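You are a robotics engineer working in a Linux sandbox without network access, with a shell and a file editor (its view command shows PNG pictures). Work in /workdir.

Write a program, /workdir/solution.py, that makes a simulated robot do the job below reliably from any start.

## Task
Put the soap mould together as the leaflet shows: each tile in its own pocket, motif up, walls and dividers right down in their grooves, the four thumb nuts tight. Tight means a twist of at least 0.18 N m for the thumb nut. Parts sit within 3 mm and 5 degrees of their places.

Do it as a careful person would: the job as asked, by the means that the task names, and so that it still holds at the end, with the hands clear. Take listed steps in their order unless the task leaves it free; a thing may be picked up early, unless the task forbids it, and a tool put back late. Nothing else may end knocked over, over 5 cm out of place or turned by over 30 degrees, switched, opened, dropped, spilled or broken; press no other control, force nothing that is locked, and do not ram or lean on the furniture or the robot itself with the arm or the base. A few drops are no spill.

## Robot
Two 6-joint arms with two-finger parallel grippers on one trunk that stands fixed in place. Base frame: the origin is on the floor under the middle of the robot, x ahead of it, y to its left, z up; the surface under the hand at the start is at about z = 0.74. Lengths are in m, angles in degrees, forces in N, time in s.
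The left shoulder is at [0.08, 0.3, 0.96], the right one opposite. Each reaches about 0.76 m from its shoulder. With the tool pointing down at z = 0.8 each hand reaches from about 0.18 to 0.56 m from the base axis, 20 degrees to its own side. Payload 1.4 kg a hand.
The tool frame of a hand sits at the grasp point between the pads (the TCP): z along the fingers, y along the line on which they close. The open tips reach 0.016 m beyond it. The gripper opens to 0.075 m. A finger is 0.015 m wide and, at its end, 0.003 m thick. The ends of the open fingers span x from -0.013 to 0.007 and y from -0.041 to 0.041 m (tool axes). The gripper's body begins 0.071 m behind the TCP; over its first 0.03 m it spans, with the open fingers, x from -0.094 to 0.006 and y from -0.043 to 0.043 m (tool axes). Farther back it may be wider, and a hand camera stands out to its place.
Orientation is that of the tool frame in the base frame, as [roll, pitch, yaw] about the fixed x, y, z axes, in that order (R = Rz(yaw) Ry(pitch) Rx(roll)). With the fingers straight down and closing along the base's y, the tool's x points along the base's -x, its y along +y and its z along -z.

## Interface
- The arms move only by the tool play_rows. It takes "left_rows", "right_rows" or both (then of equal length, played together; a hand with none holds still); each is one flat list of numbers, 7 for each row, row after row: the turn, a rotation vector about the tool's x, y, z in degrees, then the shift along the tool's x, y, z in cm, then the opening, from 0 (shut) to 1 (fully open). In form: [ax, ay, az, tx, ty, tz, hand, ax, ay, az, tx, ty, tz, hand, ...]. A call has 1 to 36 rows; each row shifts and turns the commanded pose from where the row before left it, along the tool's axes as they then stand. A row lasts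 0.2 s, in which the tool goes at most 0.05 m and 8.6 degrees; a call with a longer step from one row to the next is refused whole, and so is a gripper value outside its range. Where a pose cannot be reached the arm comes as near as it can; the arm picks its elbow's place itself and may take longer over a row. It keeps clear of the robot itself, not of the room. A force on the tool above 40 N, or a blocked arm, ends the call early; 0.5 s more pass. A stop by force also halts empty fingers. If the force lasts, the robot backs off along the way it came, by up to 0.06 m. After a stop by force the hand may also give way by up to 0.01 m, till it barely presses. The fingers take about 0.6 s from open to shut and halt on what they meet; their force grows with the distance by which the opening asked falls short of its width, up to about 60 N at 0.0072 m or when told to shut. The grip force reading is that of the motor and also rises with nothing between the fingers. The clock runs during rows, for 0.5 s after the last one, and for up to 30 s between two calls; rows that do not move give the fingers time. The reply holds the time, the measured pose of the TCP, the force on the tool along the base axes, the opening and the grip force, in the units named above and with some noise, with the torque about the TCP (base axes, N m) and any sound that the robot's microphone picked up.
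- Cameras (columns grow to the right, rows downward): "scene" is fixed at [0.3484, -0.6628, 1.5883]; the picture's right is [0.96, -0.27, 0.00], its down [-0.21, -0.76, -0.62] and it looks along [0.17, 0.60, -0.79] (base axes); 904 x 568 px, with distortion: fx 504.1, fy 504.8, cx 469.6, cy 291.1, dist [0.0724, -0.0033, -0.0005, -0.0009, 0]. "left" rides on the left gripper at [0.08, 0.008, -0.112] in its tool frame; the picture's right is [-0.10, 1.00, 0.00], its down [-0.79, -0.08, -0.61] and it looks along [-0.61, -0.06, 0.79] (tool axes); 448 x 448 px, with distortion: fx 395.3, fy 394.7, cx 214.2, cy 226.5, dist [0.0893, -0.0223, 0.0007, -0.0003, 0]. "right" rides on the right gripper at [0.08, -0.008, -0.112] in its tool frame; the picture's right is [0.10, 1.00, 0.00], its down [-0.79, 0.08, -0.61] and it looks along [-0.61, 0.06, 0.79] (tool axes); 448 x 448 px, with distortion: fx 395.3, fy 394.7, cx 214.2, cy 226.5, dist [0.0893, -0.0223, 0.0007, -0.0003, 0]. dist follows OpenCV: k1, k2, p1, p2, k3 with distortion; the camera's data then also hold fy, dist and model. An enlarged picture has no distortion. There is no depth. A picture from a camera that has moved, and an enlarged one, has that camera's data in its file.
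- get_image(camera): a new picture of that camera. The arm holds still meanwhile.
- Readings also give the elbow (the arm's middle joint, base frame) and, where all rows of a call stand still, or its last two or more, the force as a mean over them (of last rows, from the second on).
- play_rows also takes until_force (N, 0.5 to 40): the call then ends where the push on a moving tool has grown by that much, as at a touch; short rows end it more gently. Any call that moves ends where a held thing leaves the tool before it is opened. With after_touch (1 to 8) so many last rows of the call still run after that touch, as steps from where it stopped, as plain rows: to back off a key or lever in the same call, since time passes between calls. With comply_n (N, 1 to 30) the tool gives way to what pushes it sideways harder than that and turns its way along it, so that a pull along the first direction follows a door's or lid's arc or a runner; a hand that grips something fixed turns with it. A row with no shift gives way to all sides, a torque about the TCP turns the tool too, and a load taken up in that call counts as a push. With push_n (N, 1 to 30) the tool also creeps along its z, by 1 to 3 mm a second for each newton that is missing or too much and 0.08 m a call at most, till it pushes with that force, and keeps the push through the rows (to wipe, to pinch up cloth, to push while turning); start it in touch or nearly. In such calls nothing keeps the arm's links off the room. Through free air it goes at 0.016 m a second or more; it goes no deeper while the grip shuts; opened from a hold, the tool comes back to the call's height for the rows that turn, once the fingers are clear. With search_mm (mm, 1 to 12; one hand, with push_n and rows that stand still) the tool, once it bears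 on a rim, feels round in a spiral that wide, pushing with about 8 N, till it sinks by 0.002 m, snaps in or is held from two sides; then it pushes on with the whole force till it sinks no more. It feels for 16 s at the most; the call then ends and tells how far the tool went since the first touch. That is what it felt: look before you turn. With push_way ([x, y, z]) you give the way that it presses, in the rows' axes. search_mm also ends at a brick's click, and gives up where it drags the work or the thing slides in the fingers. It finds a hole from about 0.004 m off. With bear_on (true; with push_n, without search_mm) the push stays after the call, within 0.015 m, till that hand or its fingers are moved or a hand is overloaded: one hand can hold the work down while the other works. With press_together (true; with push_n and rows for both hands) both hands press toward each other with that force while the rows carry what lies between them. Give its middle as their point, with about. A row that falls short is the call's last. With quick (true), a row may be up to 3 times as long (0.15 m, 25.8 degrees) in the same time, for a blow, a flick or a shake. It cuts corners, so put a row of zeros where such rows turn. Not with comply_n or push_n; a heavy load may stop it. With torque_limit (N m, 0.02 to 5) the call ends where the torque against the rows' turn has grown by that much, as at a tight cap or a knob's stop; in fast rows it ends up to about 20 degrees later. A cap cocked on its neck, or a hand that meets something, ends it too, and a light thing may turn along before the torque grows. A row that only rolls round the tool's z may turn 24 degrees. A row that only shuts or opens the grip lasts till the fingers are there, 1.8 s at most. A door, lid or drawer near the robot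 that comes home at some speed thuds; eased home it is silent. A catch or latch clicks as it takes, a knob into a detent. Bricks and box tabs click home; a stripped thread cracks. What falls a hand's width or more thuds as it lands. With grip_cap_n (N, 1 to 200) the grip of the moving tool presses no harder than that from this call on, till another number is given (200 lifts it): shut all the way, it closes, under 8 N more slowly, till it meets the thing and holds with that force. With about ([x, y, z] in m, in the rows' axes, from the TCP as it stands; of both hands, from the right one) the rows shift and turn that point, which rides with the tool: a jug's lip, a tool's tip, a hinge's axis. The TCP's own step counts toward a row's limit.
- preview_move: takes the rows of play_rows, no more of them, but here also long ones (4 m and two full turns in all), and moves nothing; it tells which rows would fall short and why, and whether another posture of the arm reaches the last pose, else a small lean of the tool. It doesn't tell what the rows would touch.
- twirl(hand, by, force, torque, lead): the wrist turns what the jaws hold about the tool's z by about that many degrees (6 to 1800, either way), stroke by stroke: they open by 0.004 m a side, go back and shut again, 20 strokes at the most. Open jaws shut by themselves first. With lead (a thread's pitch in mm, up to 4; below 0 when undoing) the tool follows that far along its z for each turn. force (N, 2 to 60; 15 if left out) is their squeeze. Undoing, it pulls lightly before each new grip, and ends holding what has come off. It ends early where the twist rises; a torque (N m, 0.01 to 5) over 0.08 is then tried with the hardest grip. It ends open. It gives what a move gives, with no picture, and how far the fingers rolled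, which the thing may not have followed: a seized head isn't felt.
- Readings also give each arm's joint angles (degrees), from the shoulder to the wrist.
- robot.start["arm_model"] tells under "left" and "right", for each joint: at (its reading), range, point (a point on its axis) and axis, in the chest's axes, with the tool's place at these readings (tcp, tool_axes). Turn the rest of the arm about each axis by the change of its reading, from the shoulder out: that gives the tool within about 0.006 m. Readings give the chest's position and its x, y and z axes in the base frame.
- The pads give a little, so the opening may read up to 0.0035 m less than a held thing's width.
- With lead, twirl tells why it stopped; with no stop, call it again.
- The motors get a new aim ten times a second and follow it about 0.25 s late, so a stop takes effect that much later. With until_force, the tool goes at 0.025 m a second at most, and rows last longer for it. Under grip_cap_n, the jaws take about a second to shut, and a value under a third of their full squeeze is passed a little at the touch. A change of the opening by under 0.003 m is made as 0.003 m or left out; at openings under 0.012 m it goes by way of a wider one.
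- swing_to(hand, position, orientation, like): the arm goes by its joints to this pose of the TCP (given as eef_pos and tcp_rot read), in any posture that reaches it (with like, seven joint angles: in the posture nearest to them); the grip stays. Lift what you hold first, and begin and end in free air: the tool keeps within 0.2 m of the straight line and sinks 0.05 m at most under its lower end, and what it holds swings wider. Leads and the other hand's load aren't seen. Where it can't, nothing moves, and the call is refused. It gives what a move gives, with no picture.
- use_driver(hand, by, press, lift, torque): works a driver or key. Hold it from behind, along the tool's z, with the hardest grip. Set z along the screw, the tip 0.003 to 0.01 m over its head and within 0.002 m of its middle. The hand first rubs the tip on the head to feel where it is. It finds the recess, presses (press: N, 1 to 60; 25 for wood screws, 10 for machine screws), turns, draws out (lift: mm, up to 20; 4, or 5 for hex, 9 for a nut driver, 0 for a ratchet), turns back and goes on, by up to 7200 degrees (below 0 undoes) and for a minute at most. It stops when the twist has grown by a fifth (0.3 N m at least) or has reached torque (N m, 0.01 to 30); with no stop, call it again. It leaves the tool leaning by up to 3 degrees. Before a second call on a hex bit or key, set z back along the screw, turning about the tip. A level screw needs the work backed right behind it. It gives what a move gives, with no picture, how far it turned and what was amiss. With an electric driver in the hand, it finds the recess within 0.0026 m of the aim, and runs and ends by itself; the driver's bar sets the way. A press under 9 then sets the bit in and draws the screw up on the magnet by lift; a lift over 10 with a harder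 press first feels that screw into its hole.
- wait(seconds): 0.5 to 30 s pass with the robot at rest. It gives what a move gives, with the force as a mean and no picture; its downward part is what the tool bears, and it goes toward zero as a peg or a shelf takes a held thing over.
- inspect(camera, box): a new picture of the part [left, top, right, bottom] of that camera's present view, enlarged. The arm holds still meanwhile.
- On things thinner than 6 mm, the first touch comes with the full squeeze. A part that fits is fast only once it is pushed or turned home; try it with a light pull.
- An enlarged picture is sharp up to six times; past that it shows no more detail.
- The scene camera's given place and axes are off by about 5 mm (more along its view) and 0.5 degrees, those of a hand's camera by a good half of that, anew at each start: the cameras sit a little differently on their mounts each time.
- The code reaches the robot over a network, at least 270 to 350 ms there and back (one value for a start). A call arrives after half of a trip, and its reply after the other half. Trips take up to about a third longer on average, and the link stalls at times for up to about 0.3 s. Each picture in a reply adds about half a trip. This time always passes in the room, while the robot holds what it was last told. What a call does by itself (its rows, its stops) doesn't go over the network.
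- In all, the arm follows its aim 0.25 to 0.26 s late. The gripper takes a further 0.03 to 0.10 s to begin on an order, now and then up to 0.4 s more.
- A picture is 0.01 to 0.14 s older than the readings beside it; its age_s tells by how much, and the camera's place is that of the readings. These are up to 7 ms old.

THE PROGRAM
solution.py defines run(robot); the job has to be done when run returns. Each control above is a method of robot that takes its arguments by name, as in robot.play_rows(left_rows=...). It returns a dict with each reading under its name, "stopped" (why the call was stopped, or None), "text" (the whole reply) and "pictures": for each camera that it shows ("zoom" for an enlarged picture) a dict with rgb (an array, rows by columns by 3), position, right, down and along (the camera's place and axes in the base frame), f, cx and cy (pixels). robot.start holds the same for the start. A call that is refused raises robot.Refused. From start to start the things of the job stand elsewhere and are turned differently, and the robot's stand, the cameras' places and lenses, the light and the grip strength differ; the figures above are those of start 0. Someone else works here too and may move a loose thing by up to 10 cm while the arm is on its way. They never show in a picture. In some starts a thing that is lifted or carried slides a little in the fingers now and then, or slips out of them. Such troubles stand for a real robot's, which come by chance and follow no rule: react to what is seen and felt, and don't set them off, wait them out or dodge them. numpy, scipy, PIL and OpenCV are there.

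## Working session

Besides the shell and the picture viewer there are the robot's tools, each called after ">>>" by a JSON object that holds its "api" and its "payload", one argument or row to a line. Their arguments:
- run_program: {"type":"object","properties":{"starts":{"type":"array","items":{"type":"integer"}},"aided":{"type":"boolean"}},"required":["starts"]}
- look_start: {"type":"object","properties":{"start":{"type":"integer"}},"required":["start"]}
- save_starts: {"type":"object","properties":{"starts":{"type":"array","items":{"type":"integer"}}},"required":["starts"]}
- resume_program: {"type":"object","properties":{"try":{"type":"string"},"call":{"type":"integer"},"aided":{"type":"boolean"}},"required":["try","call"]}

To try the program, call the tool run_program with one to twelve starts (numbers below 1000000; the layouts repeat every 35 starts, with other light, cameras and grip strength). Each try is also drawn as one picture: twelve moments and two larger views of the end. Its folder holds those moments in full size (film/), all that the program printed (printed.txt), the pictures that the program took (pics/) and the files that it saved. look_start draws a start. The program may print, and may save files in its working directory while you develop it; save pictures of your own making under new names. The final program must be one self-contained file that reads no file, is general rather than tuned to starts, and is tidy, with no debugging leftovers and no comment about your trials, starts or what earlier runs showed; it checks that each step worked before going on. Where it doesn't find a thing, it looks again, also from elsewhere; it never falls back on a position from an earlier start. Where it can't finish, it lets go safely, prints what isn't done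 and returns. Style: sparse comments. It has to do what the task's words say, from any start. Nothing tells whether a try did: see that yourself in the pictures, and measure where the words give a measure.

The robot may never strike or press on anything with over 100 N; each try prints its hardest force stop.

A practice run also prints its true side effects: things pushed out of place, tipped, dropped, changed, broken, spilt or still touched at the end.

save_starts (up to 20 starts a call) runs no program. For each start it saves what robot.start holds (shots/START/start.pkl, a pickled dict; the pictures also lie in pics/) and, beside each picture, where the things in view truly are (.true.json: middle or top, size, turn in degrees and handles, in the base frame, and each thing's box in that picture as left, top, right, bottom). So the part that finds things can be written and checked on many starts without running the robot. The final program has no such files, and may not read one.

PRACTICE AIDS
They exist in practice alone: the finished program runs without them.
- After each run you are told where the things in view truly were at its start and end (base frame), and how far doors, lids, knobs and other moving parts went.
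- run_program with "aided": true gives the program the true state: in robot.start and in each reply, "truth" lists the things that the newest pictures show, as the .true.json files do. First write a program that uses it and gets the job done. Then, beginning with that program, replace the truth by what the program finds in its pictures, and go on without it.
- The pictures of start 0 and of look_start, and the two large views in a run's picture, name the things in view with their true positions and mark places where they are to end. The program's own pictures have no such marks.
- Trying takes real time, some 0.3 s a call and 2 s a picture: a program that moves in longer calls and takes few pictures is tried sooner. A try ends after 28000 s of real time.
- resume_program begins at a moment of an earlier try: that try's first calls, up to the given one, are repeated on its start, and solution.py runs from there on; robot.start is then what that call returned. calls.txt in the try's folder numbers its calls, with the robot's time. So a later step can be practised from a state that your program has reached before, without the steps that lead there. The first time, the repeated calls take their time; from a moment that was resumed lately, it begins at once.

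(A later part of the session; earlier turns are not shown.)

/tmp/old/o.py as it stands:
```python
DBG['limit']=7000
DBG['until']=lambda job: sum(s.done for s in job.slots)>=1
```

>>> {"api": "resume_program", "payload": {
  "try": "058_start238",
  "call": 419
}}

```text
start 238: the program ran to its end; ended at 903 s after 90 calls; force stops 0; side effects: none; picture: runs/059_start238/film.png
truly, at the start (base frame, m): mould base middle [0.503, 0.043, 0.786], turned 80.0 degrees; pink motif tile middle [0.509, -0.281, 0.747], turned -133.0 degrees; yellow motif tile middle [0.27, -0.366, 0.747], turned -20.0 degrees; teal motif tile middle [0.407, -0.208, 0.747], turned 124.0 degrees; purple motif tile middle [0.326, -0.076, 0.747], turned 97.0 degrees; orange motif tile middle [0.39, -0.3, 0.747], turned 105.0 degrees; blue motif tile middle [0.287, -0.228, 0.747], turned 95.0 degrees; long wall middle [0.272, 0.359, 0.765], turned -82.0 degrees; end wall middle [0.387, 0.391, 0.765], turned 91.0 degrees; cross divider middle [0.548, 0.376, 0.771], turned -73.0 degrees; clamp bar middle [0.494, -0.39, 0.745], turned -176.0 degrees; long wall middle [0.35, 0.34, 0.765], turned 91.0 degrees; end wall middle [0.427, 0.39, 0.765], turned -98.0 degrees; cross divider middle [0.586, 0.388, 0.771], turned -73.0 degrees; clamp bar middle [0.675, -0.265, 0.745], turned 95.0 degrees; long divider middle [0.51, 0.364, 0.771], turned -73.0 degrees
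truly, at the end (base frame, m): mould base middle [0.442, -0.014, 0.786], turned 94.0 degrees; pink motif tile middle [0.408, -0.074, 0.762], turned -85.0 degrees; yellow motif tile middle [0.403, -0.017, 0.762], turned -86.0 degrees; teal motif tile middle [0.399, 0.04, 0.762], turned 94.0 degrees; purple motif tile middle [0.484, -0.068, 0.762], turned 95.0 degrees; orange motif tile middle [0.48, -0.012, 0.762], turned 94.0 degrees; blue motif tile middle [0.476, 0.046, 0.762], turned 94.0 degrees; long wall middle [0.359, -0.02, 0.785], turned -85.0 degrees; end wall middle [0.436, 0.074, 0.785], turned -176.0 degrees; cross divider middle [0.548, 0.376, 0.771], turned -73.0 degrees; clamp bar middle [0.494, -0.39, 0.745], turned -176.0 degrees; long wall middle [0.525, -0.008, 0.785], turned 94.0 degrees; end wall middle [0.449, -0.103, 0.785], turned 4.0 degrees; cross divider middle [0.586, 0.388, 0.771], turned -73.0 degrees; clamp bar middle [0.675, -0.265, 0.745], turned 95.0 degrees; long divider middle [0.443, -0.014, 0.785], turned -86.0 degrees
isfit [ 0.1  1.3 -0.  -0.1 -0.1 -0.2] xy 1.6 z -0.2..0.2
[506 584s]    misfit [ 0.6  1.5 -0.5  0.1 -0.  -0.4] xy 2.1 z -0.5..-0.4
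[509 589s]  fit watch 0.70/1479 base 0.48/220 [ 0.1 -0.2  0.   0.   0.  -0.1] [ 0.1 -0.4  1.   0.   0.1 -0. ] [-0.2  0.1  0.3 -0.   0.   0.1]
[509 589s]    misfit [ 0.1  0.9 -0.  -0.1 -0.1 -0.3] xy 1.4 z -0.3..0.2
[509 589s] stop
[509 589s] END 11 done; MB 170 cpu 18
                                                                                                                                                                                                                                                                                                                                                                                                                                                                                                                                                                                                                                                                                                                                                                                                                                                                                                                                                                                                                                                                                                                                                                                                                                                                                                                                                                                                                                                                                                                                                                                                                                                                                                                                                                                                                                                                                                                                                                                                                                                                                                                                                                                    .
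```

```bash
cd /workdir && ls && cat dev/o.py && wc -l src/*.py && ls runs | tail -20
```

```text
dev
pics
runs
shots
solution.py
src
src_bak1
start0
DBG['until']=lambda job: sum(s.done for s in job.slots)>=11
   129 src/00_geometry.py
   187 src/10_shapes.py
   271 src/20_vision.py
   282 src/30_arm.py
   606 src/40_plan.py
   422 src/50_find.py
   358 src/60_job.py
   315 src/70_hands.py
   280 src/80_job.py
  2850 total
056_start222
056_start223
056_start224
056_start225
056_start226
056_start227
056_start228
056_start229
057_start225
058_start230
058_start231
058_start232
058_start233
058_start234
058_start235
058_start236
058_start237
058_start238
058_start239
059_start238
```

```bash
cd /workdir; cat dev/main.py; cat dev/debug.py | head -120
```

```text
# ======== dev main
import resource, sys, builtins
DBG['quiet']=('examine','find_mount')
def xy(T): return '(%.3f,%.3f,%.3f,%.0f)'%(T[0,3],T[1,3],T[2,3],yaw_of(T)/DEG)
def show(a):
    if isinstance(a,Arm): return a.name
    if isinstance(a,Thing): return a.name+xy(a.world)
    if isinstance(a,Slot): return 'slot '+a.name
    if isinstance(a,Plan): return f'{a.arm.name} {show(a.part)} cost {a.cost:.1f} lean {a.lean/DEG:.0f} tilt {np.arccos(-a.grasp[2,2])/DEG:.0f} at {a.grasp[0,3]*1e3:.0f} open {a.opening*1e3:.0f}'
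    if isinstance(a,np.ndarray) and a.shape==(4,4): return xy(a)
    return ''
def logged(name):
    f=getattr(Job,name)
    def g(self,*a,**k):
        say('>',name,*map(show,a))
        try: return f(self,*a,**k)
        except Trouble as e:
            if not hasattr(e,'told'): e.told=1; say('!! in',name,e)
            raise
    setattr(Job,name,g)
for _n in 'spot_base calibrate search pick put_down hand_over place tighten slide drag_base arrange recover lose return_rack bring stand_up scrutinise draw_near'.split(): logged(_n)
_misfit=Job.misfit
def misfit(self,part,where):
    m=_misfit(self,part,where); s='misfit %s'%tw(inverse(self.base.world@where)@part.world).round(1)
    if s!=DBG.get('last') and m[0]<0.03: say('  ',s,'xy %.1f z %.1f..%.1f'%tuple(np.array(m)*1e3))
    DBG['last']=s; return m
Job.misfit=misfit
_search=Job.search
def search(self,*a,**k):
    before=set(self.things); _search(self,*a,**k); say('  found',*[show(t) for t in self.things if t not in before],'LOST',[t.name for t in self.lost()])
Job.search=search
_advance=Job.advance
class Stop(BaseException): pass
def advance(self):
    checkpoint(self)
    if DBG.get('until') and DBG['until'](self) or time.time()-DBG['t0']>DBG.get('limit',1e9): raise Stop
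    return _advance(self)
Job.advance=advance
def run(robot):
    robot=Tap(robot); job=resume(robot) or Job(robot)
    try: job.work()
    except Stop: say('stop')
    except Exception: traceback.print_exc(file=sys.stdout)
    say('END',sum(s.done for s in job.slots),'done; MB',resource.getrusage(0).ru_maxrss//1024,'cpu %.0f'%time.process_time())
    print(' '*2100+'.')
def print(*a,**k):
    if len(a)==2 and isinstance(a[1],Exception) and not isinstance(a[1],Trouble): builtins.print('CRASH',traceback.format_exc())
    builtins.print(*a,**k)
# ======== development only
import pickle, time, os, traceback
np.set_printoptions(precision=2, suppress=True, linewidth=170)
DBG = dict(calls=0, fits=0, t0=time.time())
def say(*a): print(f"[{DBG['calls']} {time.time()-DBG['t0']:.0f}s]", *a, flush=True)
def tw(T): return to_twist(T)*[1e3,1e3,1e3,57.3,57.3,57.3]
class Tap:
    def __init__(s, robot): s._r=robot; s.start=robot.start; s.Refused=robot.Refused; s.truth={}
    def __getattr__(s, name):
        def call(**k):
            r=getattr(s._r,name)(**k); DBG['calls']+=1
            if r.get('stopped'): say('STOPPED',name,r['stopped'])
            if name=='play_rows':
                L=[l for l in r['text'].split('\n') if l.strip() and not l.startswith(('left_','right_','chest','truth','t:'))]
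                key=''.join(c for c in ' '.join(L) if not c.isdigit() and c not in '.-')
                DBG.setdefault('texts',{}); DBG['texts'][key]=DBG['texts'].get(key,0)+1
                if DBG['texts'][key]<=2 or any(w in key for w in('short','sound','thud','clear')): say('TEXT',L)
            if 'truth' in r: DBG['truth']=r['truth']
            return r
        return call
def overlay(view,edges):
    im=view.rgb[...,::-1].copy()
    for e in edges:
        if e.view is not view: continue
        for u,c,o in zip(e.uv,e.clear,e.offset):
            x,y=np.round(u).astype(int)
            if x>=0 and y>=0: im[y:y+2,x:x+2]=(255,0,255) if c>.2 and abs(o)<1 else (255,255,0)
    return im
_refine=Fit.refine
def refine(self,*a,**k):
    _refine(self,*a,**k)
    import sys
    who=sys._getframe(1).f_code.co_name
    if who in DBG.get('quiet',()): return self
    DBG['fits']+=1; os.makedirs('fits',exist_ok=True)
    cv2.imwrite(f"fits/{DBG['calls']:04d}_{who}.jpg",np.hstack([cv2.resize(overlay(v,self.edges),None,fx=448/v.rgb.shape[0],fy=448/v.rgb.shape[0]) for v in self.views]))
    moved={n:tw(inverse(self.start[n])@n.T) for n in self.priors}
    main=[t for t in self.things if t in self.priors and (t.parent is None or not isinstance(t.parent,Thing))][:3]
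    say(' fit',who,'%.2f/%d'%self.support(),'|'.join(f"{t.name} %.2f/%d {moved[t].round(1)}"%self.support(t) for t in main),*[moved[n].round(1) for n in moved if not isinstance(n,Thing)])
    return self
Fit.refine=refine
_play=Rig.play
def play(self,paths,**o):
    r=_play(self,paths,**o)
    if 'torque_limit' in o or o.get('grip_cap_n')==12:
        for arm in paths: say('  twist',*o.values(),self.reply[arm.name+'_moment'],'w %.1f'%(arm.opening*1e3),self.reply[arm.name+'_finger_force'])
    if 'push_n' in o or DBG.get('verbose'):
        for arm,p in paths.items(): say('  play',arm.name,len(p),'pos',arm.tool.T[:3,3]*1e3,'off',(arm.read[:3,3]-p[-1][:3,3])*1e3,(rotvec(arm.read[:3,:3]@p[-1][:3,:3].T)/DEG).round(1),'F',self.reply[arm.name+'_ft_force'],'w %.1f'%(arm.opening*1e3))
    return r
Rig.play=play
def truth_things(truth):
    out=[]
    for t in truth:
        n=t['name']; kind={'mould base':'base','clamp bar':'bar','thumb nut':'nut'}.get(n,'tile' if 'tile' in n else n)
        out.append(Thing(kind,flat(*t['centre'][:2],t['foot_top_z'][0],(t['yaw']+90*(kind=='tile'))*DEG),n.split()[0] if kind=='tile' else kind))
    return out
def checkpoint(job):
    r=job.rig.robot; job.rig.robot=None; rep=job.rig.reply; job.rig.reply=None
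    os.makedirs('ck',exist_ok=True); open(f"ck/{DBG['calls']}.pkl",'wb').write(dumps(job)); job.rig.robot=r; job.rig.reply=rep
import io
class _P(pickle.Pickler):
    def persistent_id(s,o):
        if isinstance(o,type) and o.__name__ in globals() and globals()[o.__name__] is o: return ('c',o.__name__)
        if isinstance(o,Shape): return ('s',[k for k,v in SHAPES.items() if v is o][0])
    def reducer_override(s,o):
        if not isinstance(o,type) and type(o).__name__ in globals() and globals()[type(o).__name__] is type(o) and hasattr(o,'__dict__'):
            import copyreg; return copyreg._reconstructor,(type(o),object,None),o.__dict__
        return NotImplemented
class _U(pickle.Unpickler):
    def persistent_load(s,p): return globals()[p[1]] if p[0]=='c' else SHAPES[p[1]]
def dumps(o): b=io.BytesIO(); _P(b).dump(o); return b.getvalue()
def restore(path,robot):
    job=_U(open(path,'rb')).load(); job.rig.robot=robot
    for t in [job.base,job.rack]+job.parts: t.__dict__.setdefault('fallen',0)
    DBG['calls']=int(os.path.basename(path)[:-4])
    DECK.T = shift(*np.mean([apply(arm.links[0], arm.foot) - arm.foot for arm in job.rig.arms], 0)[:2], TABLE)
    if robot is not None and 'left_eef_pos' in robot.start: job.rig.update(robot.start)
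    return job

def resume(robot):
    import glob
    t=robot.start['t'] if 't' in robot.start else float(robot.start['text'].split('t: ')[1].split()[0])
    if t==0: return None
    best=[]
    for f in glob.glob('/workdir/runs/*/ck/*.pkl'):
        n=int(os.path.basename(f)[:-4]); c=os.path.dirname(f)+'/../calls.txt'
        if not os.path.exists(c): continue
        for l in open(c):
            w=l.split()
            if w and w[0]==str(n) and abs(float(w[1])-t)<0.06: best.append(f)
    f=sorted(best)[-1]; job=restore(f,robot); say('resumed',f); return job
```

```bash
cd /workdir && echo "DBG['limit']=5000" > dev/o.py && python dev/build.py dev/debug.py dev/main.py dev/o.py && ls runs/058_start237/ck | sort -n | head -20 && cat src/80_job.py
```

```text
63.pkl
95.pkl
128.pkl
144.pkl
162.pkl
176.pkl
186.pkl
200.pkl
209.pkl
236.pkl
247.pkl
271.pkl
286.pkl
293.pkl
310.pkl
327.pkl
335.pkl
355.pkl
365.pkl
391.pkl
# ---------------------------------------------------------------- the job

EASY, AWKWARD = 5, 14


class Job(Hands):
    def goals(self, slot):
        return [self.base.world @ where for where in slot.poses]

    def nearest_first(self, thing):
        return sorted(self.rig.arms, key=lambda arm: np.linalg.norm(thing.world[:3, 3] - arm.foot))

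    def anywhere(self, arms, part):
        return lambda spots, yaws: awkwardness(arms, part.kind, spots, yaws, 0.46)

    def relocate(self, part, cost_of, ghosts=(), suits=lambda goal: True):
        """Moves a part to a free place on the table, if there is a way."""
        goals = free_places(part, self.things + list(ghosts), self.outline, cost_of)
        for batch in (goals[:4], goals[4:12], goals[12:]):
            batch = list(filter(suits, batch))
            for arm in self.nearest_first(part) if batch else ():
                way = plan(arm, part, self.things, batch, 0.012)
                if way and way.cost < 2 * AWKWARD:
                    self.pick(way)
                    self.put_down(arm, way.goal)
                    return True
        return False

    def clear_away(self, parts, ghosts):
        """Moves parts out of the way of these shapes, and if possible also out of the rack's way."""
        lane = complex(*self.rack.world[:2, 3]) - np.linspace(0.05, 0.2, 4)[:, None]
        for part in parts:
            reach = self.anywhere(self.nearest_first(part)[:1], part)
            if not self.relocate(part, lambda spots, yaws: reach(spots, yaws) + 3 * (abs(spots - lane).min(0) < 0.11), ghosts):
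                return False
        return True

    def shove(self, thing, cost_of):
        """Slides a thing to a place where it costs less, if there is a way."""
        riders, ways = self.riders(thing), []
        for arm in self.rig.arms:
            for points, hook in contacts(arm, thing, riders):
                if hook or not (riders and ways):
                    way = slide_plan(arm, thing, riders, points, hook, self.things, self.outline, functools.partial(cost_of, arm))
                    ways += [(way[0] + (not hook) * (50 if riders else 15) + 2 * whim(thing), arm, hook, *way[1:])] if way else []
        for _, arm, hook, touch, move, blockers in sorted(ways, key=lambda way: way[0]):
            ghosts = [Thing(t.kind, between(t.world, move @ t.world, s)) for t in [thing] + riders for s in (0.33, 0.67, 1)]
            if self.clear_away(blockers, ghosts):
                self.slide(arm, thing, touch, move, hook)
                return True
        return False

    def draw_near(self, part):
        """Slides a part that is hard to take, or the rack that it stands in, to a better place, if there is a way."""
        wanted = self.riders(self.rack) if part.parent else [part]
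        limit = EASY if part.parent or grounded(part) and stance(part)[1][2] < 0.02 else 3 * AWKWARD
        if all(any((way := plan(arm, t, self.things)) and way.cost < limit for arm in self.nearest_first(t)) for t in wanted):
            return False
        reach = 0.47 if part.parent or grounded(part) else 0.62
        return self.shove(part.chain()[-1], lambda arm, moves, turns: sum(
            awkwardness([arm], t.kind, planar(t.world)[0] + moves, yaw_of(t.world) + turns, reach) for t in wanted))

    def stand_up(self, nut):
        """Sets a nut down more upright than it lies, or at least in the open, if there is a way."""
        now = np.arccos(np.clip(nut.world[2, 2], -1, 1)) / DEG
        places = free_places(Thing('nut', stance(nut)[0]), self.around(nut), self.outline, self.anywhere(self.rig.arms, nut))[::3]
        for incline in [a for a in (0, 10, 20, 90, 100, 110) if a < now - 25] + [now]:
            goals = [T @ nut_rest(incline * DEG) @ flat(0, 0, 0, spin * DEG) for T in places for spin in range(0, 180, 30 if now > 150 else 180)]
            for arm in self.nearest_first(nut):
                way = goals and plan(arm, nut, self.things, goals, 0.012)
                if way and way.cost < 2 * AWKWARD:
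                    self.pick(way)
                    self.put_down(arm, way.goal)
                    return True
        return False

    def return_rack(self):
        while self.rack_home is not None and self.rack in self.things and self.rack.handled < 12:
            off, askew = planar(self.rack.T)[0] - planar(self.rack_home)[0], wrap(yaw_of(self.rack.T) - yaw_of(self.rack_home), np.pi)
            cost_of = lambda arm, moves, turns: (abs(off + moves) / 0.005) ** 2 + ((askew + turns) / (3.2 * DEG)) ** 2
            if cost_of(None, 0, 0) < 40 or not self.shove(self.rack, cost_of):
                return

    def arrange(self):
        """Takes the base to where the arms reach all that is left to do, and moves the nuts that the mould would shut in."""
        for attempt in range(6):
            needs = []
            for slot in [s for s in self.slots if not s.done]:
                sides = {self.nearest_first(t)[0] for t in self.loose() if t.name == slot.name and slot.kind != 'nut'}
                needs.append((slot, {arm: 12 * bool(sides and arm not in sides) for arm in self.rig.arms}))
            target, blockers = base_target(self.base, needs, self.around(self.base, *self.riders(self.base)), self.outline)
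            mould = [Thing('base', target)] + [Thing(slot.kind, target @ slot.poses[0]) for slot in self.slots]
            for nut in [t for t in self.loose() if t.kind == 'nut' and t not in blockers]:
                ways = (plan(arm, nut, mould + [t for t in self.loose() if t.kind == 'nut']) for arm in self.nearest_first(nut))
                blockers += [nut] * (not any(way and way.cost < EASY for way in ways))
            ghosts = [Thing('base', between(self.base.world, target, share)) for share in (0.33, 0.67, 1)]
            stuck = [part for part in blockers if not self.clear_away([part], ghosts)]
            if attempt > 3 or not any(self.draw_near(part) for part in stuck):
                if gap(target, self.base.world)[0] < 1e-6:
                    return
                self.drag_base(target)

    def deliver(self, arm, slots):
        """Puts the part in this hand into one of the slots, or else down on the table."""
        def easiest(goals):
            poses = np.array(goals).reshape(-1, 4, 4) @ inverse(part.T)
            cost = strain(arm, poses, ENTRY[part.kind] + 0.008, 4 * DEG) + 0.3 * abs(arm.solve(poses) - arm.q).max(1) ** 2
            cost += [max(0.002 - clearance(T, hand_points(arm.width + 0.004), self.around(part), table=False), 0) / 0.0005 for T in poses]
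            return (cost + 0.05 * np.arange(len(poses))).argmin() if np.isfinite(cost).any() else None

        part = arm.held
        arm.tries += 1
        options = [(slot, where) for slot in slots if slot.name == part.name for where in slot.poses]
        if options and arm.tries <= 3 and arm.pivoted() < 25 * DEG:
            i = easiest([self.base.world @ where for _, where in options])
            if i is not None:
                return self.place(arm, *options[i])
        for blindly in (False, True)[arm.tries > 5:]:
            part.T = inverse(arm.way.grasp) if blindly else part.T
            lying = Thing(part.kind, pose(arm.way.attitude, part.world[:3, 3]))
            goals = free_places(lying, self.around(part), self.outline, self.anywhere([arm], part))
            i = easiest(goals)
            if i is not None:
                return self.put_down(arm, goals[i], blindly)
        raise Trouble(f'there is no place for the {part.name}')

    def bring(self, part, slot):
        """Makes a part ready for a slot that it cannot be taken straight to; tells whether there was a way."""
        entry, goals = ENTRY[slot.kind], self.goals(slot)
        if self.draw_near(part):
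            return True
        if part.kind == 'nut' and not upright(part):
            return self.stand_up(part)
        ways = [way for way in (plan(arm, part, self.things) for arm in self.rig.arms) if way]
        if upright(part) and 'divider' not in part.kind:
            for arm in self.rig.arms if ways else ():
                suits = lambda goal: (way := plan(arm, part, self.things, goals, entry, at=goal)) and way.cost < AWKWARD - 3
                if plan(arm, part, self.things, goals, entry, offered=True) and self.relocate(part, self.anywhere([arm], part), suits=suits):
                    return True
            return False
        for to_table in (False, True):
            for giver in [way.arm for way in ways]:
                taker = self.rig.other(giver)
                if to_table:
                    standing = Thing(part.kind, shift(0.4, 0, TABLE))
                    goals = free_places(standing, self.around(part), self.outline, self.anywhere([taker], part))[:6]
                way = goals and handover(giver, taker, part, self.things, goals, entry)
                if way:
                    self.hand_over(*way)
                    return True
        return False

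    def fill(self, slots):
        """Takes up a part for one of these slots, or does what is needed before that."""
        pairs = [(slot, part) for slot in slots for part in self.loose() if part.name == slot.name]
        for nut in [t for t in self.loose() if t.fallen and t.kind == 'nut']:
            self.scrutinise(nut)
        strays = [t for t in self.loose() if t.parent is None and not grounded(t)]
        if strays:
            top = max(strays, key=lambda t: stance(t)[0][2, 3])
            if all(part is not top for _, part in pairs):
                if self.relocate(top, self.anywhere(self.nearest_first(top)[:1], top)) or self.draw_near(top):
                    return
            pairs = [(slot, part) for slot, part in pairs if part is top] or pairs
        if not pairs:
            self.search()
            if any(t.name == slot.name for t in self.loose() for slot in slots):
                return
            raise Trouble(f'the {slots[0].name} is nowhere to be seen')
        best = None
        for rank in (0, 1):
            for slot, part in pairs:
                if upright(part) and not (best and best.cost < EASY):
                    way = plan(self.nearest_first(part)[rank], part, self.things, self.goals(slot), ENTRY[slot.kind])
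                    best = way if way and (not best or way.cost < best.cost) else best
        if not best or best.cost > AWKWARD:
            pairs.sort(key=lambda pair: np.linalg.norm(pair[1].world[:3, 3] - self.nearest_first(pair[1])[0].foot))
            if any(self.bring(part, slot) for slot, part in pairs):
                return
            if not best:
                self.arranged = None
                raise Trouble(f'no hand can bring the {pairs[0][1].name} to its place')
        elif (best.cost > EASY or best.part.parent) and self.draw_near(best.part):
            return
        self.pick(best)

    def adopt(self):
        """Counts parts that turn out to lie in their places."""
        for slot, part in itertools.product(self.due(), self.loose()):
            for where in slot.poses:
                if not slot.part and part.parent is None and part.name == slot.name:
                    aside, low, _ = self.misfit(part, where)
                    if self.seated(part, where) or part.kind == 'nut' and upright(part) and aside < 0.009 and low < 0.006:
                        self.fix(part, slot, where)

    def advance(self):
        """Does the next thing that is due, and tells whether there was any."""
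        self.adopt()
        due, holding = self.due(), [arm for arm in self.rig.arms if arm.held]
        if not due:
            return False
        if self.base not in self.things:
            self.search()
            if self.base not in self.things:
                raise Trouble('the base is nowhere to be seen')
        elif holding:
            self.deliver(holding[0], [slot for slot in due if not slot.part])
        elif self.arranged is None or gap(self.arranged, self.base.world)[0] > 0.03:
            self.arrange()
            self.arranged = self.base.world
        elif any(slot.part for slot in due):
            self.tighten(next(slot for slot in due if slot.part))
        else:
            if all(t.parent is self.base for t in self.parts if 'divider' in t.kind):
                self.return_rack()
            self.fill(due)
        return True

    def recover(self, looking=True):
        """Gets the hands clear after a trouble, and looks at what has changed."""
        rig = self.rig
        for arm in rig.arms:
            part = arm.held
            if part and (arm.opening < 0.6 * arm.width or part.parent is not arm.tool):
                arm.held = None
                if part.parent is arm.tool:
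                    self.lose(part)
            if not arm.held and arm.asked == 0 and arm.opening > 0.002:
                rig.grip({arm: arm.opening + 0.008})
            if not arm.held and arm.tool.T[2, 3] < TABLE + 0.15 and self.alarm is None:
                self.alarm = arm.tool.T[:3, 3]
        if apart(rig.left.body(), rig.right.body()) < 0.03:
            self.withdraw([arm for arm in rig.arms if not arm.held])
        for arm in sorted(rig.arms, key=lambda arm: bool(arm.held)):
            if arm.tool.T[2, 3] < TABLE + 0.15:
                self.rise(arm, HOVER + (ENTRY[arm.held.kind] if arm.held else 0))
            if rig.other(arm).held and not arm.held:
                self.park(arm)
        if looking and self.outline is None:
            self.prepare()
        elif looking and self.alarm is not None:
            self.search()

    def finish(self, troubled):
        """Puts down what is still held, and takes the hands away."""
        for _ in range(8):
            try:
                if troubled:
                    self.recover(looking=False)
                for arm in sorted(self.rig.arms, key=lambda arm: not arm.held):
                    if arm.held:
                        self.deliver(arm, [])
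                    self.park(arm)
                return
            except Exception as trouble:
                print('Trouble:', trouble)
                troubled = True

    def work(self):
        troubled, troubles = True, []
        for _ in range(300):
            try:
                if troubled:
                    self.recover()
                    troubled = False
                if not self.advance():
                    break
            except Exception as trouble:
                print('Trouble:', trouble)
                progress = sum(slot.done for slot in self.slots)
                troubled, troubles = True, [past for past in troubles if past[0] == progress] + [(progress, str(trouble))]
                if len(troubles) > 20 or troubles.count(troubles[-1]) > (3 if 'nowhere' in str(trouble) else 7):
                    break
        self.finish(troubled)
        left = [slot.name + ' is not ' + ('tight' if slot.part else 'in its place') for slot in self.slots if not slot.done]
        print('Not done: ' + '; '.join(left) if left else 'The mould is put together.')


def run(robot):
    Job(robot).work()
```

>>> {"api": "resume_program", "payload": {
  "try": "058_start237",
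  "call": 128
}}

```text
start 237: the program ran to its end; ended at 2569 s after 1089 calls; force stops 0; side effects: none; picture: runs/060_start237/film.png
truly, at the start (base frame, m): mould base middle [0.601, 0.011, 0.786], turned -96.0 degrees; pink motif tile middle [0.515, -0.342, 0.747], turned -61.0 degrees; yellow motif tile middle [0.332, -0.488, 0.747], turned 3.0 degrees; teal motif tile middle [0.469, -0.229, 0.747], turned 49.0 degrees; purple motif tile middle [0.364, -0.209, 0.747], turned -87.0 degrees; orange motif tile middle [0.5, -0.476, 0.747], turned -18.0 degrees; blue motif tile middle [0.394, -0.366, 0.747], turned 112.0 degrees; long wall middle [0.339, 0.289, 0.765], turned -98.0 degrees; end wall middle [0.437, 0.227, 0.765], turned 93.0 degrees; cross divider middle [0.606, 0.309, 0.771], turned -54.0 degrees; clamp bar middle [0.649, -0.212, 0.745], turned 152.0 degrees; long wall middle [0.39, 0.27, 0.765], turned 90.0 degrees; end wall middle [0.48, 0.278, 0.765], turned -94.0 degrees; cross divider middle [0.638, 0.332, 0.771], turned -54.0 degrees; clamp bar middle [0.669, -0.382, 0.745], turned -27.0 degrees; long divider middle [0.573, 0.286, 0.771], turned -54.0 degrees
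truly, at the end (base frame, m): mould base middle [0.46, -0.004, 0.786], turned -85.0 degrees; pink motif tile middle [0.494, 0.056, 0.762], turned -85.0 degrees; yellow motif tile middle [0.499, 0.0, 0.762], turned 95.0 degrees; teal motif tile middle [0.503, -0.058, 0.762], turned 95.0 degrees; purple motif tile middle [0.417, 0.05, 0.762], turned -85.0 degrees; orange motif tile middle [0.423, -0.006, 0.762], turned 95.0 degrees; blue motif tile middle [0.427, -0.064, 0.762], turned 95.0 degrees; long wall middle [0.544, 0.003, 0.785], turned 95.0 degrees; end wall middle [0.454, 0.085, 0.785], turned -175.0 degrees; cross divider middle [0.464, -0.032, 0.785], turned 4.0 degrees; clamp bar middle [0.451, 0.101, 0.815], turned -175.0 degrees; long wall middle [0.377, -0.01, 0.785], turned -85.0 degrees; end wall middle [0.468, -0.092, 0.785], turned 4.0 degrees; cross divider middle [0.459, 0.025, 0.785], turned 5.0 degrees; clamp bar middle [0.468, -0.106, 0.815], turned 5.0 degrees; long divider middle [0.461, -0.003, 0.785], turned -85.0 degrees
 arrange
[1216 2449s] > draw_near nut(0.481,-0.002,0.779,-85)
[1216 2451s] > return_rack
[1216 2451s] > bring nut(0.481,-0.002,0.779,-85) slot nut
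[1216 2451s] > draw_near nut(0.481,-0.002,0.779,-85)
[1216 2453s] > stand_up nut(0.481,-0.002,0.779,-85)
Trouble: no hand can bring the nut to its place
[1216 2453s] > recover
Not done: nut is not in its place
[1217 2464s] END 18 done; MB 259 cpu 263
                                                                                                                                                                                                                                                                                                                                                                                                                                                                                                                                                                                                                                                                                                                                                                                                                                                                                                                                                                                                                                                                                                                                                                                                                                                                                                                                                                                                                                                                                                                                                                                                                                                                                                                                                                                                                                                                                                                                                                                                                                                                                                                                                                                    .
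```

```bash
cd /workdir && grep -n -E '^\[[0-9]+ [0-9]+s\] (>|!!|STOPPED)|Trouble|thud' runs/060_start237/printed.txt | cut -c1-170 | tail -90
```

```text
336:[821 1256s] > recover
337:[822 1259s] > search
339:[830 1272s] > tighten slot nut
346:[844 1320s] !! in tighten the left arm cannot reach there
347:Trouble: the left arm cannot reach there
348:[844 1320s] > recover
349:[844 1320s] > search
351:[852 1336s] > tighten slot nut
387:[918 1643s] > return_rack
388:[918 1643s] > pick right nut(0.373,-0.282,0.740,-16) cost 1.0 lean 0 tilt 25 at -3 open 42
390:[925 1650s] > place right slot nut (0.104,0.084,0.086,80)
401:[942 1683s] > tighten slot nut
460:[1061 2043s] > return_rack
461:[1061 2043s] > pick right nut(0.310,-0.124,0.740,-0) cost 0.3 lean 0 tilt 15 at -0 open 35
464:[1069 2049s] > place right slot nut (-0.104,-0.084,0.086,40)
475:[1087 2086s] > tighten slot nut
509:[1152 2311s] STOPPED play_rows stopped in row 7 (left hand): the torque grew by the amount asked; the commanded pose is now the measured one
512:[1155 2314s] > return_rack
513:[1155 2314s] > bring nut(0.525,0.427,0.745,97) slot nut
514:[1155 2314s] > draw_near nut(0.525,0.427,0.745,97)
515:[1155 2314s] > stand_up nut(0.525,0.427,0.745,97)
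516:[1155 2314s] > pick left nut(0.525,0.427,0.745,97) cost 0.2 lean 0 tilt 58 at 0 open 42
518:[1157 2316s] > lose nut(0.525,0.427,0.745,97)
519:[1157 2316s] !! in pick the nut is not where it was
520:Trouble: the nut is not where it was
521:[1157 2316s] > recover
522:[1158 2317s] > search
524:[1206 2400s] > return_rack
525:[1206 2400s] > scrutinise nut(0.459,-0.001,0.780,92)
526:[1216 2413s] > bring nut(0.481,-0.002,0.779,-85) slot nut
527:[1216 2413s] > draw_near nut(0.481,-0.002,0.779,-85)
528:[1216 2415s] > stand_up nut(0.481,-0.002,0.779,-85)
529:Trouble: no hand can bring the nut to its place
530:[1216 2416s] > recover
531:[1216 2416s] > arrange
532:[1216 2417s] > draw_near nut(0.481,-0.002,0.779,-85)
533:[1216 2419s] > return_rack
534:[1216 2419s] > bring nut(0.481,-0.002,0.779,-85) slot nut
535:[1216 2419s] > draw_near nut(0.481,-0.002,0.779,-85)
536:[1216 2421s] > stand_up nut(0.481,-0.002,0.779,-85)
537:Trouble: no hand can bring the nut to its place
538:[1216 2421s] > recover
539:[1216 2421s] > arrange
540:[1216 2422s] > draw_near nut(0.481,-0.002,0.779,-85)
541:[1216 2424s] > return_rack
542:[1216 2424s] > bring nut(0.481,-0.002,0.779,-85) slot nut
543:[1216 2424s] > draw_near nut(0.481,-0.002,0.779,-85)
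544:[1216 2426s] > stand_up nut(0.481,-0.002,0.779,-85)
545:Trouble: no hand can bring the nut to its place
546:[1216 2426s] > recover
547:[1216 2426s] > arrange
548:[1216 2427s] > draw_near nut(0.481,-0.002,0.779,-85)
549:[1216 2429s] > return_rack
550:[1216 2429s] > bring nut(0.481,-0.002,0.779,-85) slot nut
551:[1216 2429s] > draw_near nut(0.481,-0.002,0.779,-85)
552:[1216 2431s] > stand_up nut(0.481,-0.002,0.779,-85)
553:Trouble: no hand can bring the nut to its place
554:[1216 2432s] > recover
555:[1216 2432s] > arrange
556:[1216 2433s] > draw_near nut(0.481,-0.002,0.779,-85)
557:[1216 2435s] > return_rack
558:[1216 2435s] > bring nut(0.481,-0.002,0.779,-85) slot nut
559:[1216 2435s] > draw_near nut(0.481,-0.002,0.779,-85)
560:[1216 2437s] > stand_up nut(0.481,-0.002,0.779,-85)
561:Trouble: no hand can bring the nut to its place
562:[1216 2437s] > recover
563:[1216 2437s] > arrange
564:[1216 2438s] > draw_near nut(0.481,-0.002,0.779,-85)
565:[1216 2440s] > return_rack
566:[1216 2440s] > bring nut(0.481,-0.002,0.779,-85) slot nut
567:[1216 2440s] > draw_near nut(0.481,-0.002,0.779,-85)
568:[1216 2442s] > stand_up nut(0.481,-0.002,0.779,-85)
569:Trouble: no hand can bring the nut to its place
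570:[1216 2443s] > recover
571:[1216 2443s] > arrange
572:[1216 2443s] > draw_near nut(0.481,-0.002,0.779,-85)
573:[1216 2446s] > return_rack
574:[1216 2446s] > bring nut(0.481,-0.002,0.779,-85) slot nut
575:[1216 2446s] > draw_near nut(0.481,-0.002,0.779,-85)
576:[1216 2448s] > stand_up nut(0.481,-0.002,0.779,-85)
577:Trouble: no hand can bring the nut to its place
578:[1216 2448s] > recover
579:[1216 2448s] > arrange
580:[1216 2449s] > draw_near nut(0.481,-0.002,0.779,-85)
581:[1216 2451s] > return_rack
582:[1216 2451s] > bring nut(0.481,-0.002,0.779,-85) slot nut
583:[1216 2451s] > draw_near nut(0.481,-0.002,0.779,-85)
584:[1216 2453s] > stand_up nut(0.481,-0.002,0.779,-85)
585:Trouble: no hand can bring the nut to its place
586:[1216 2453s] > recover
```

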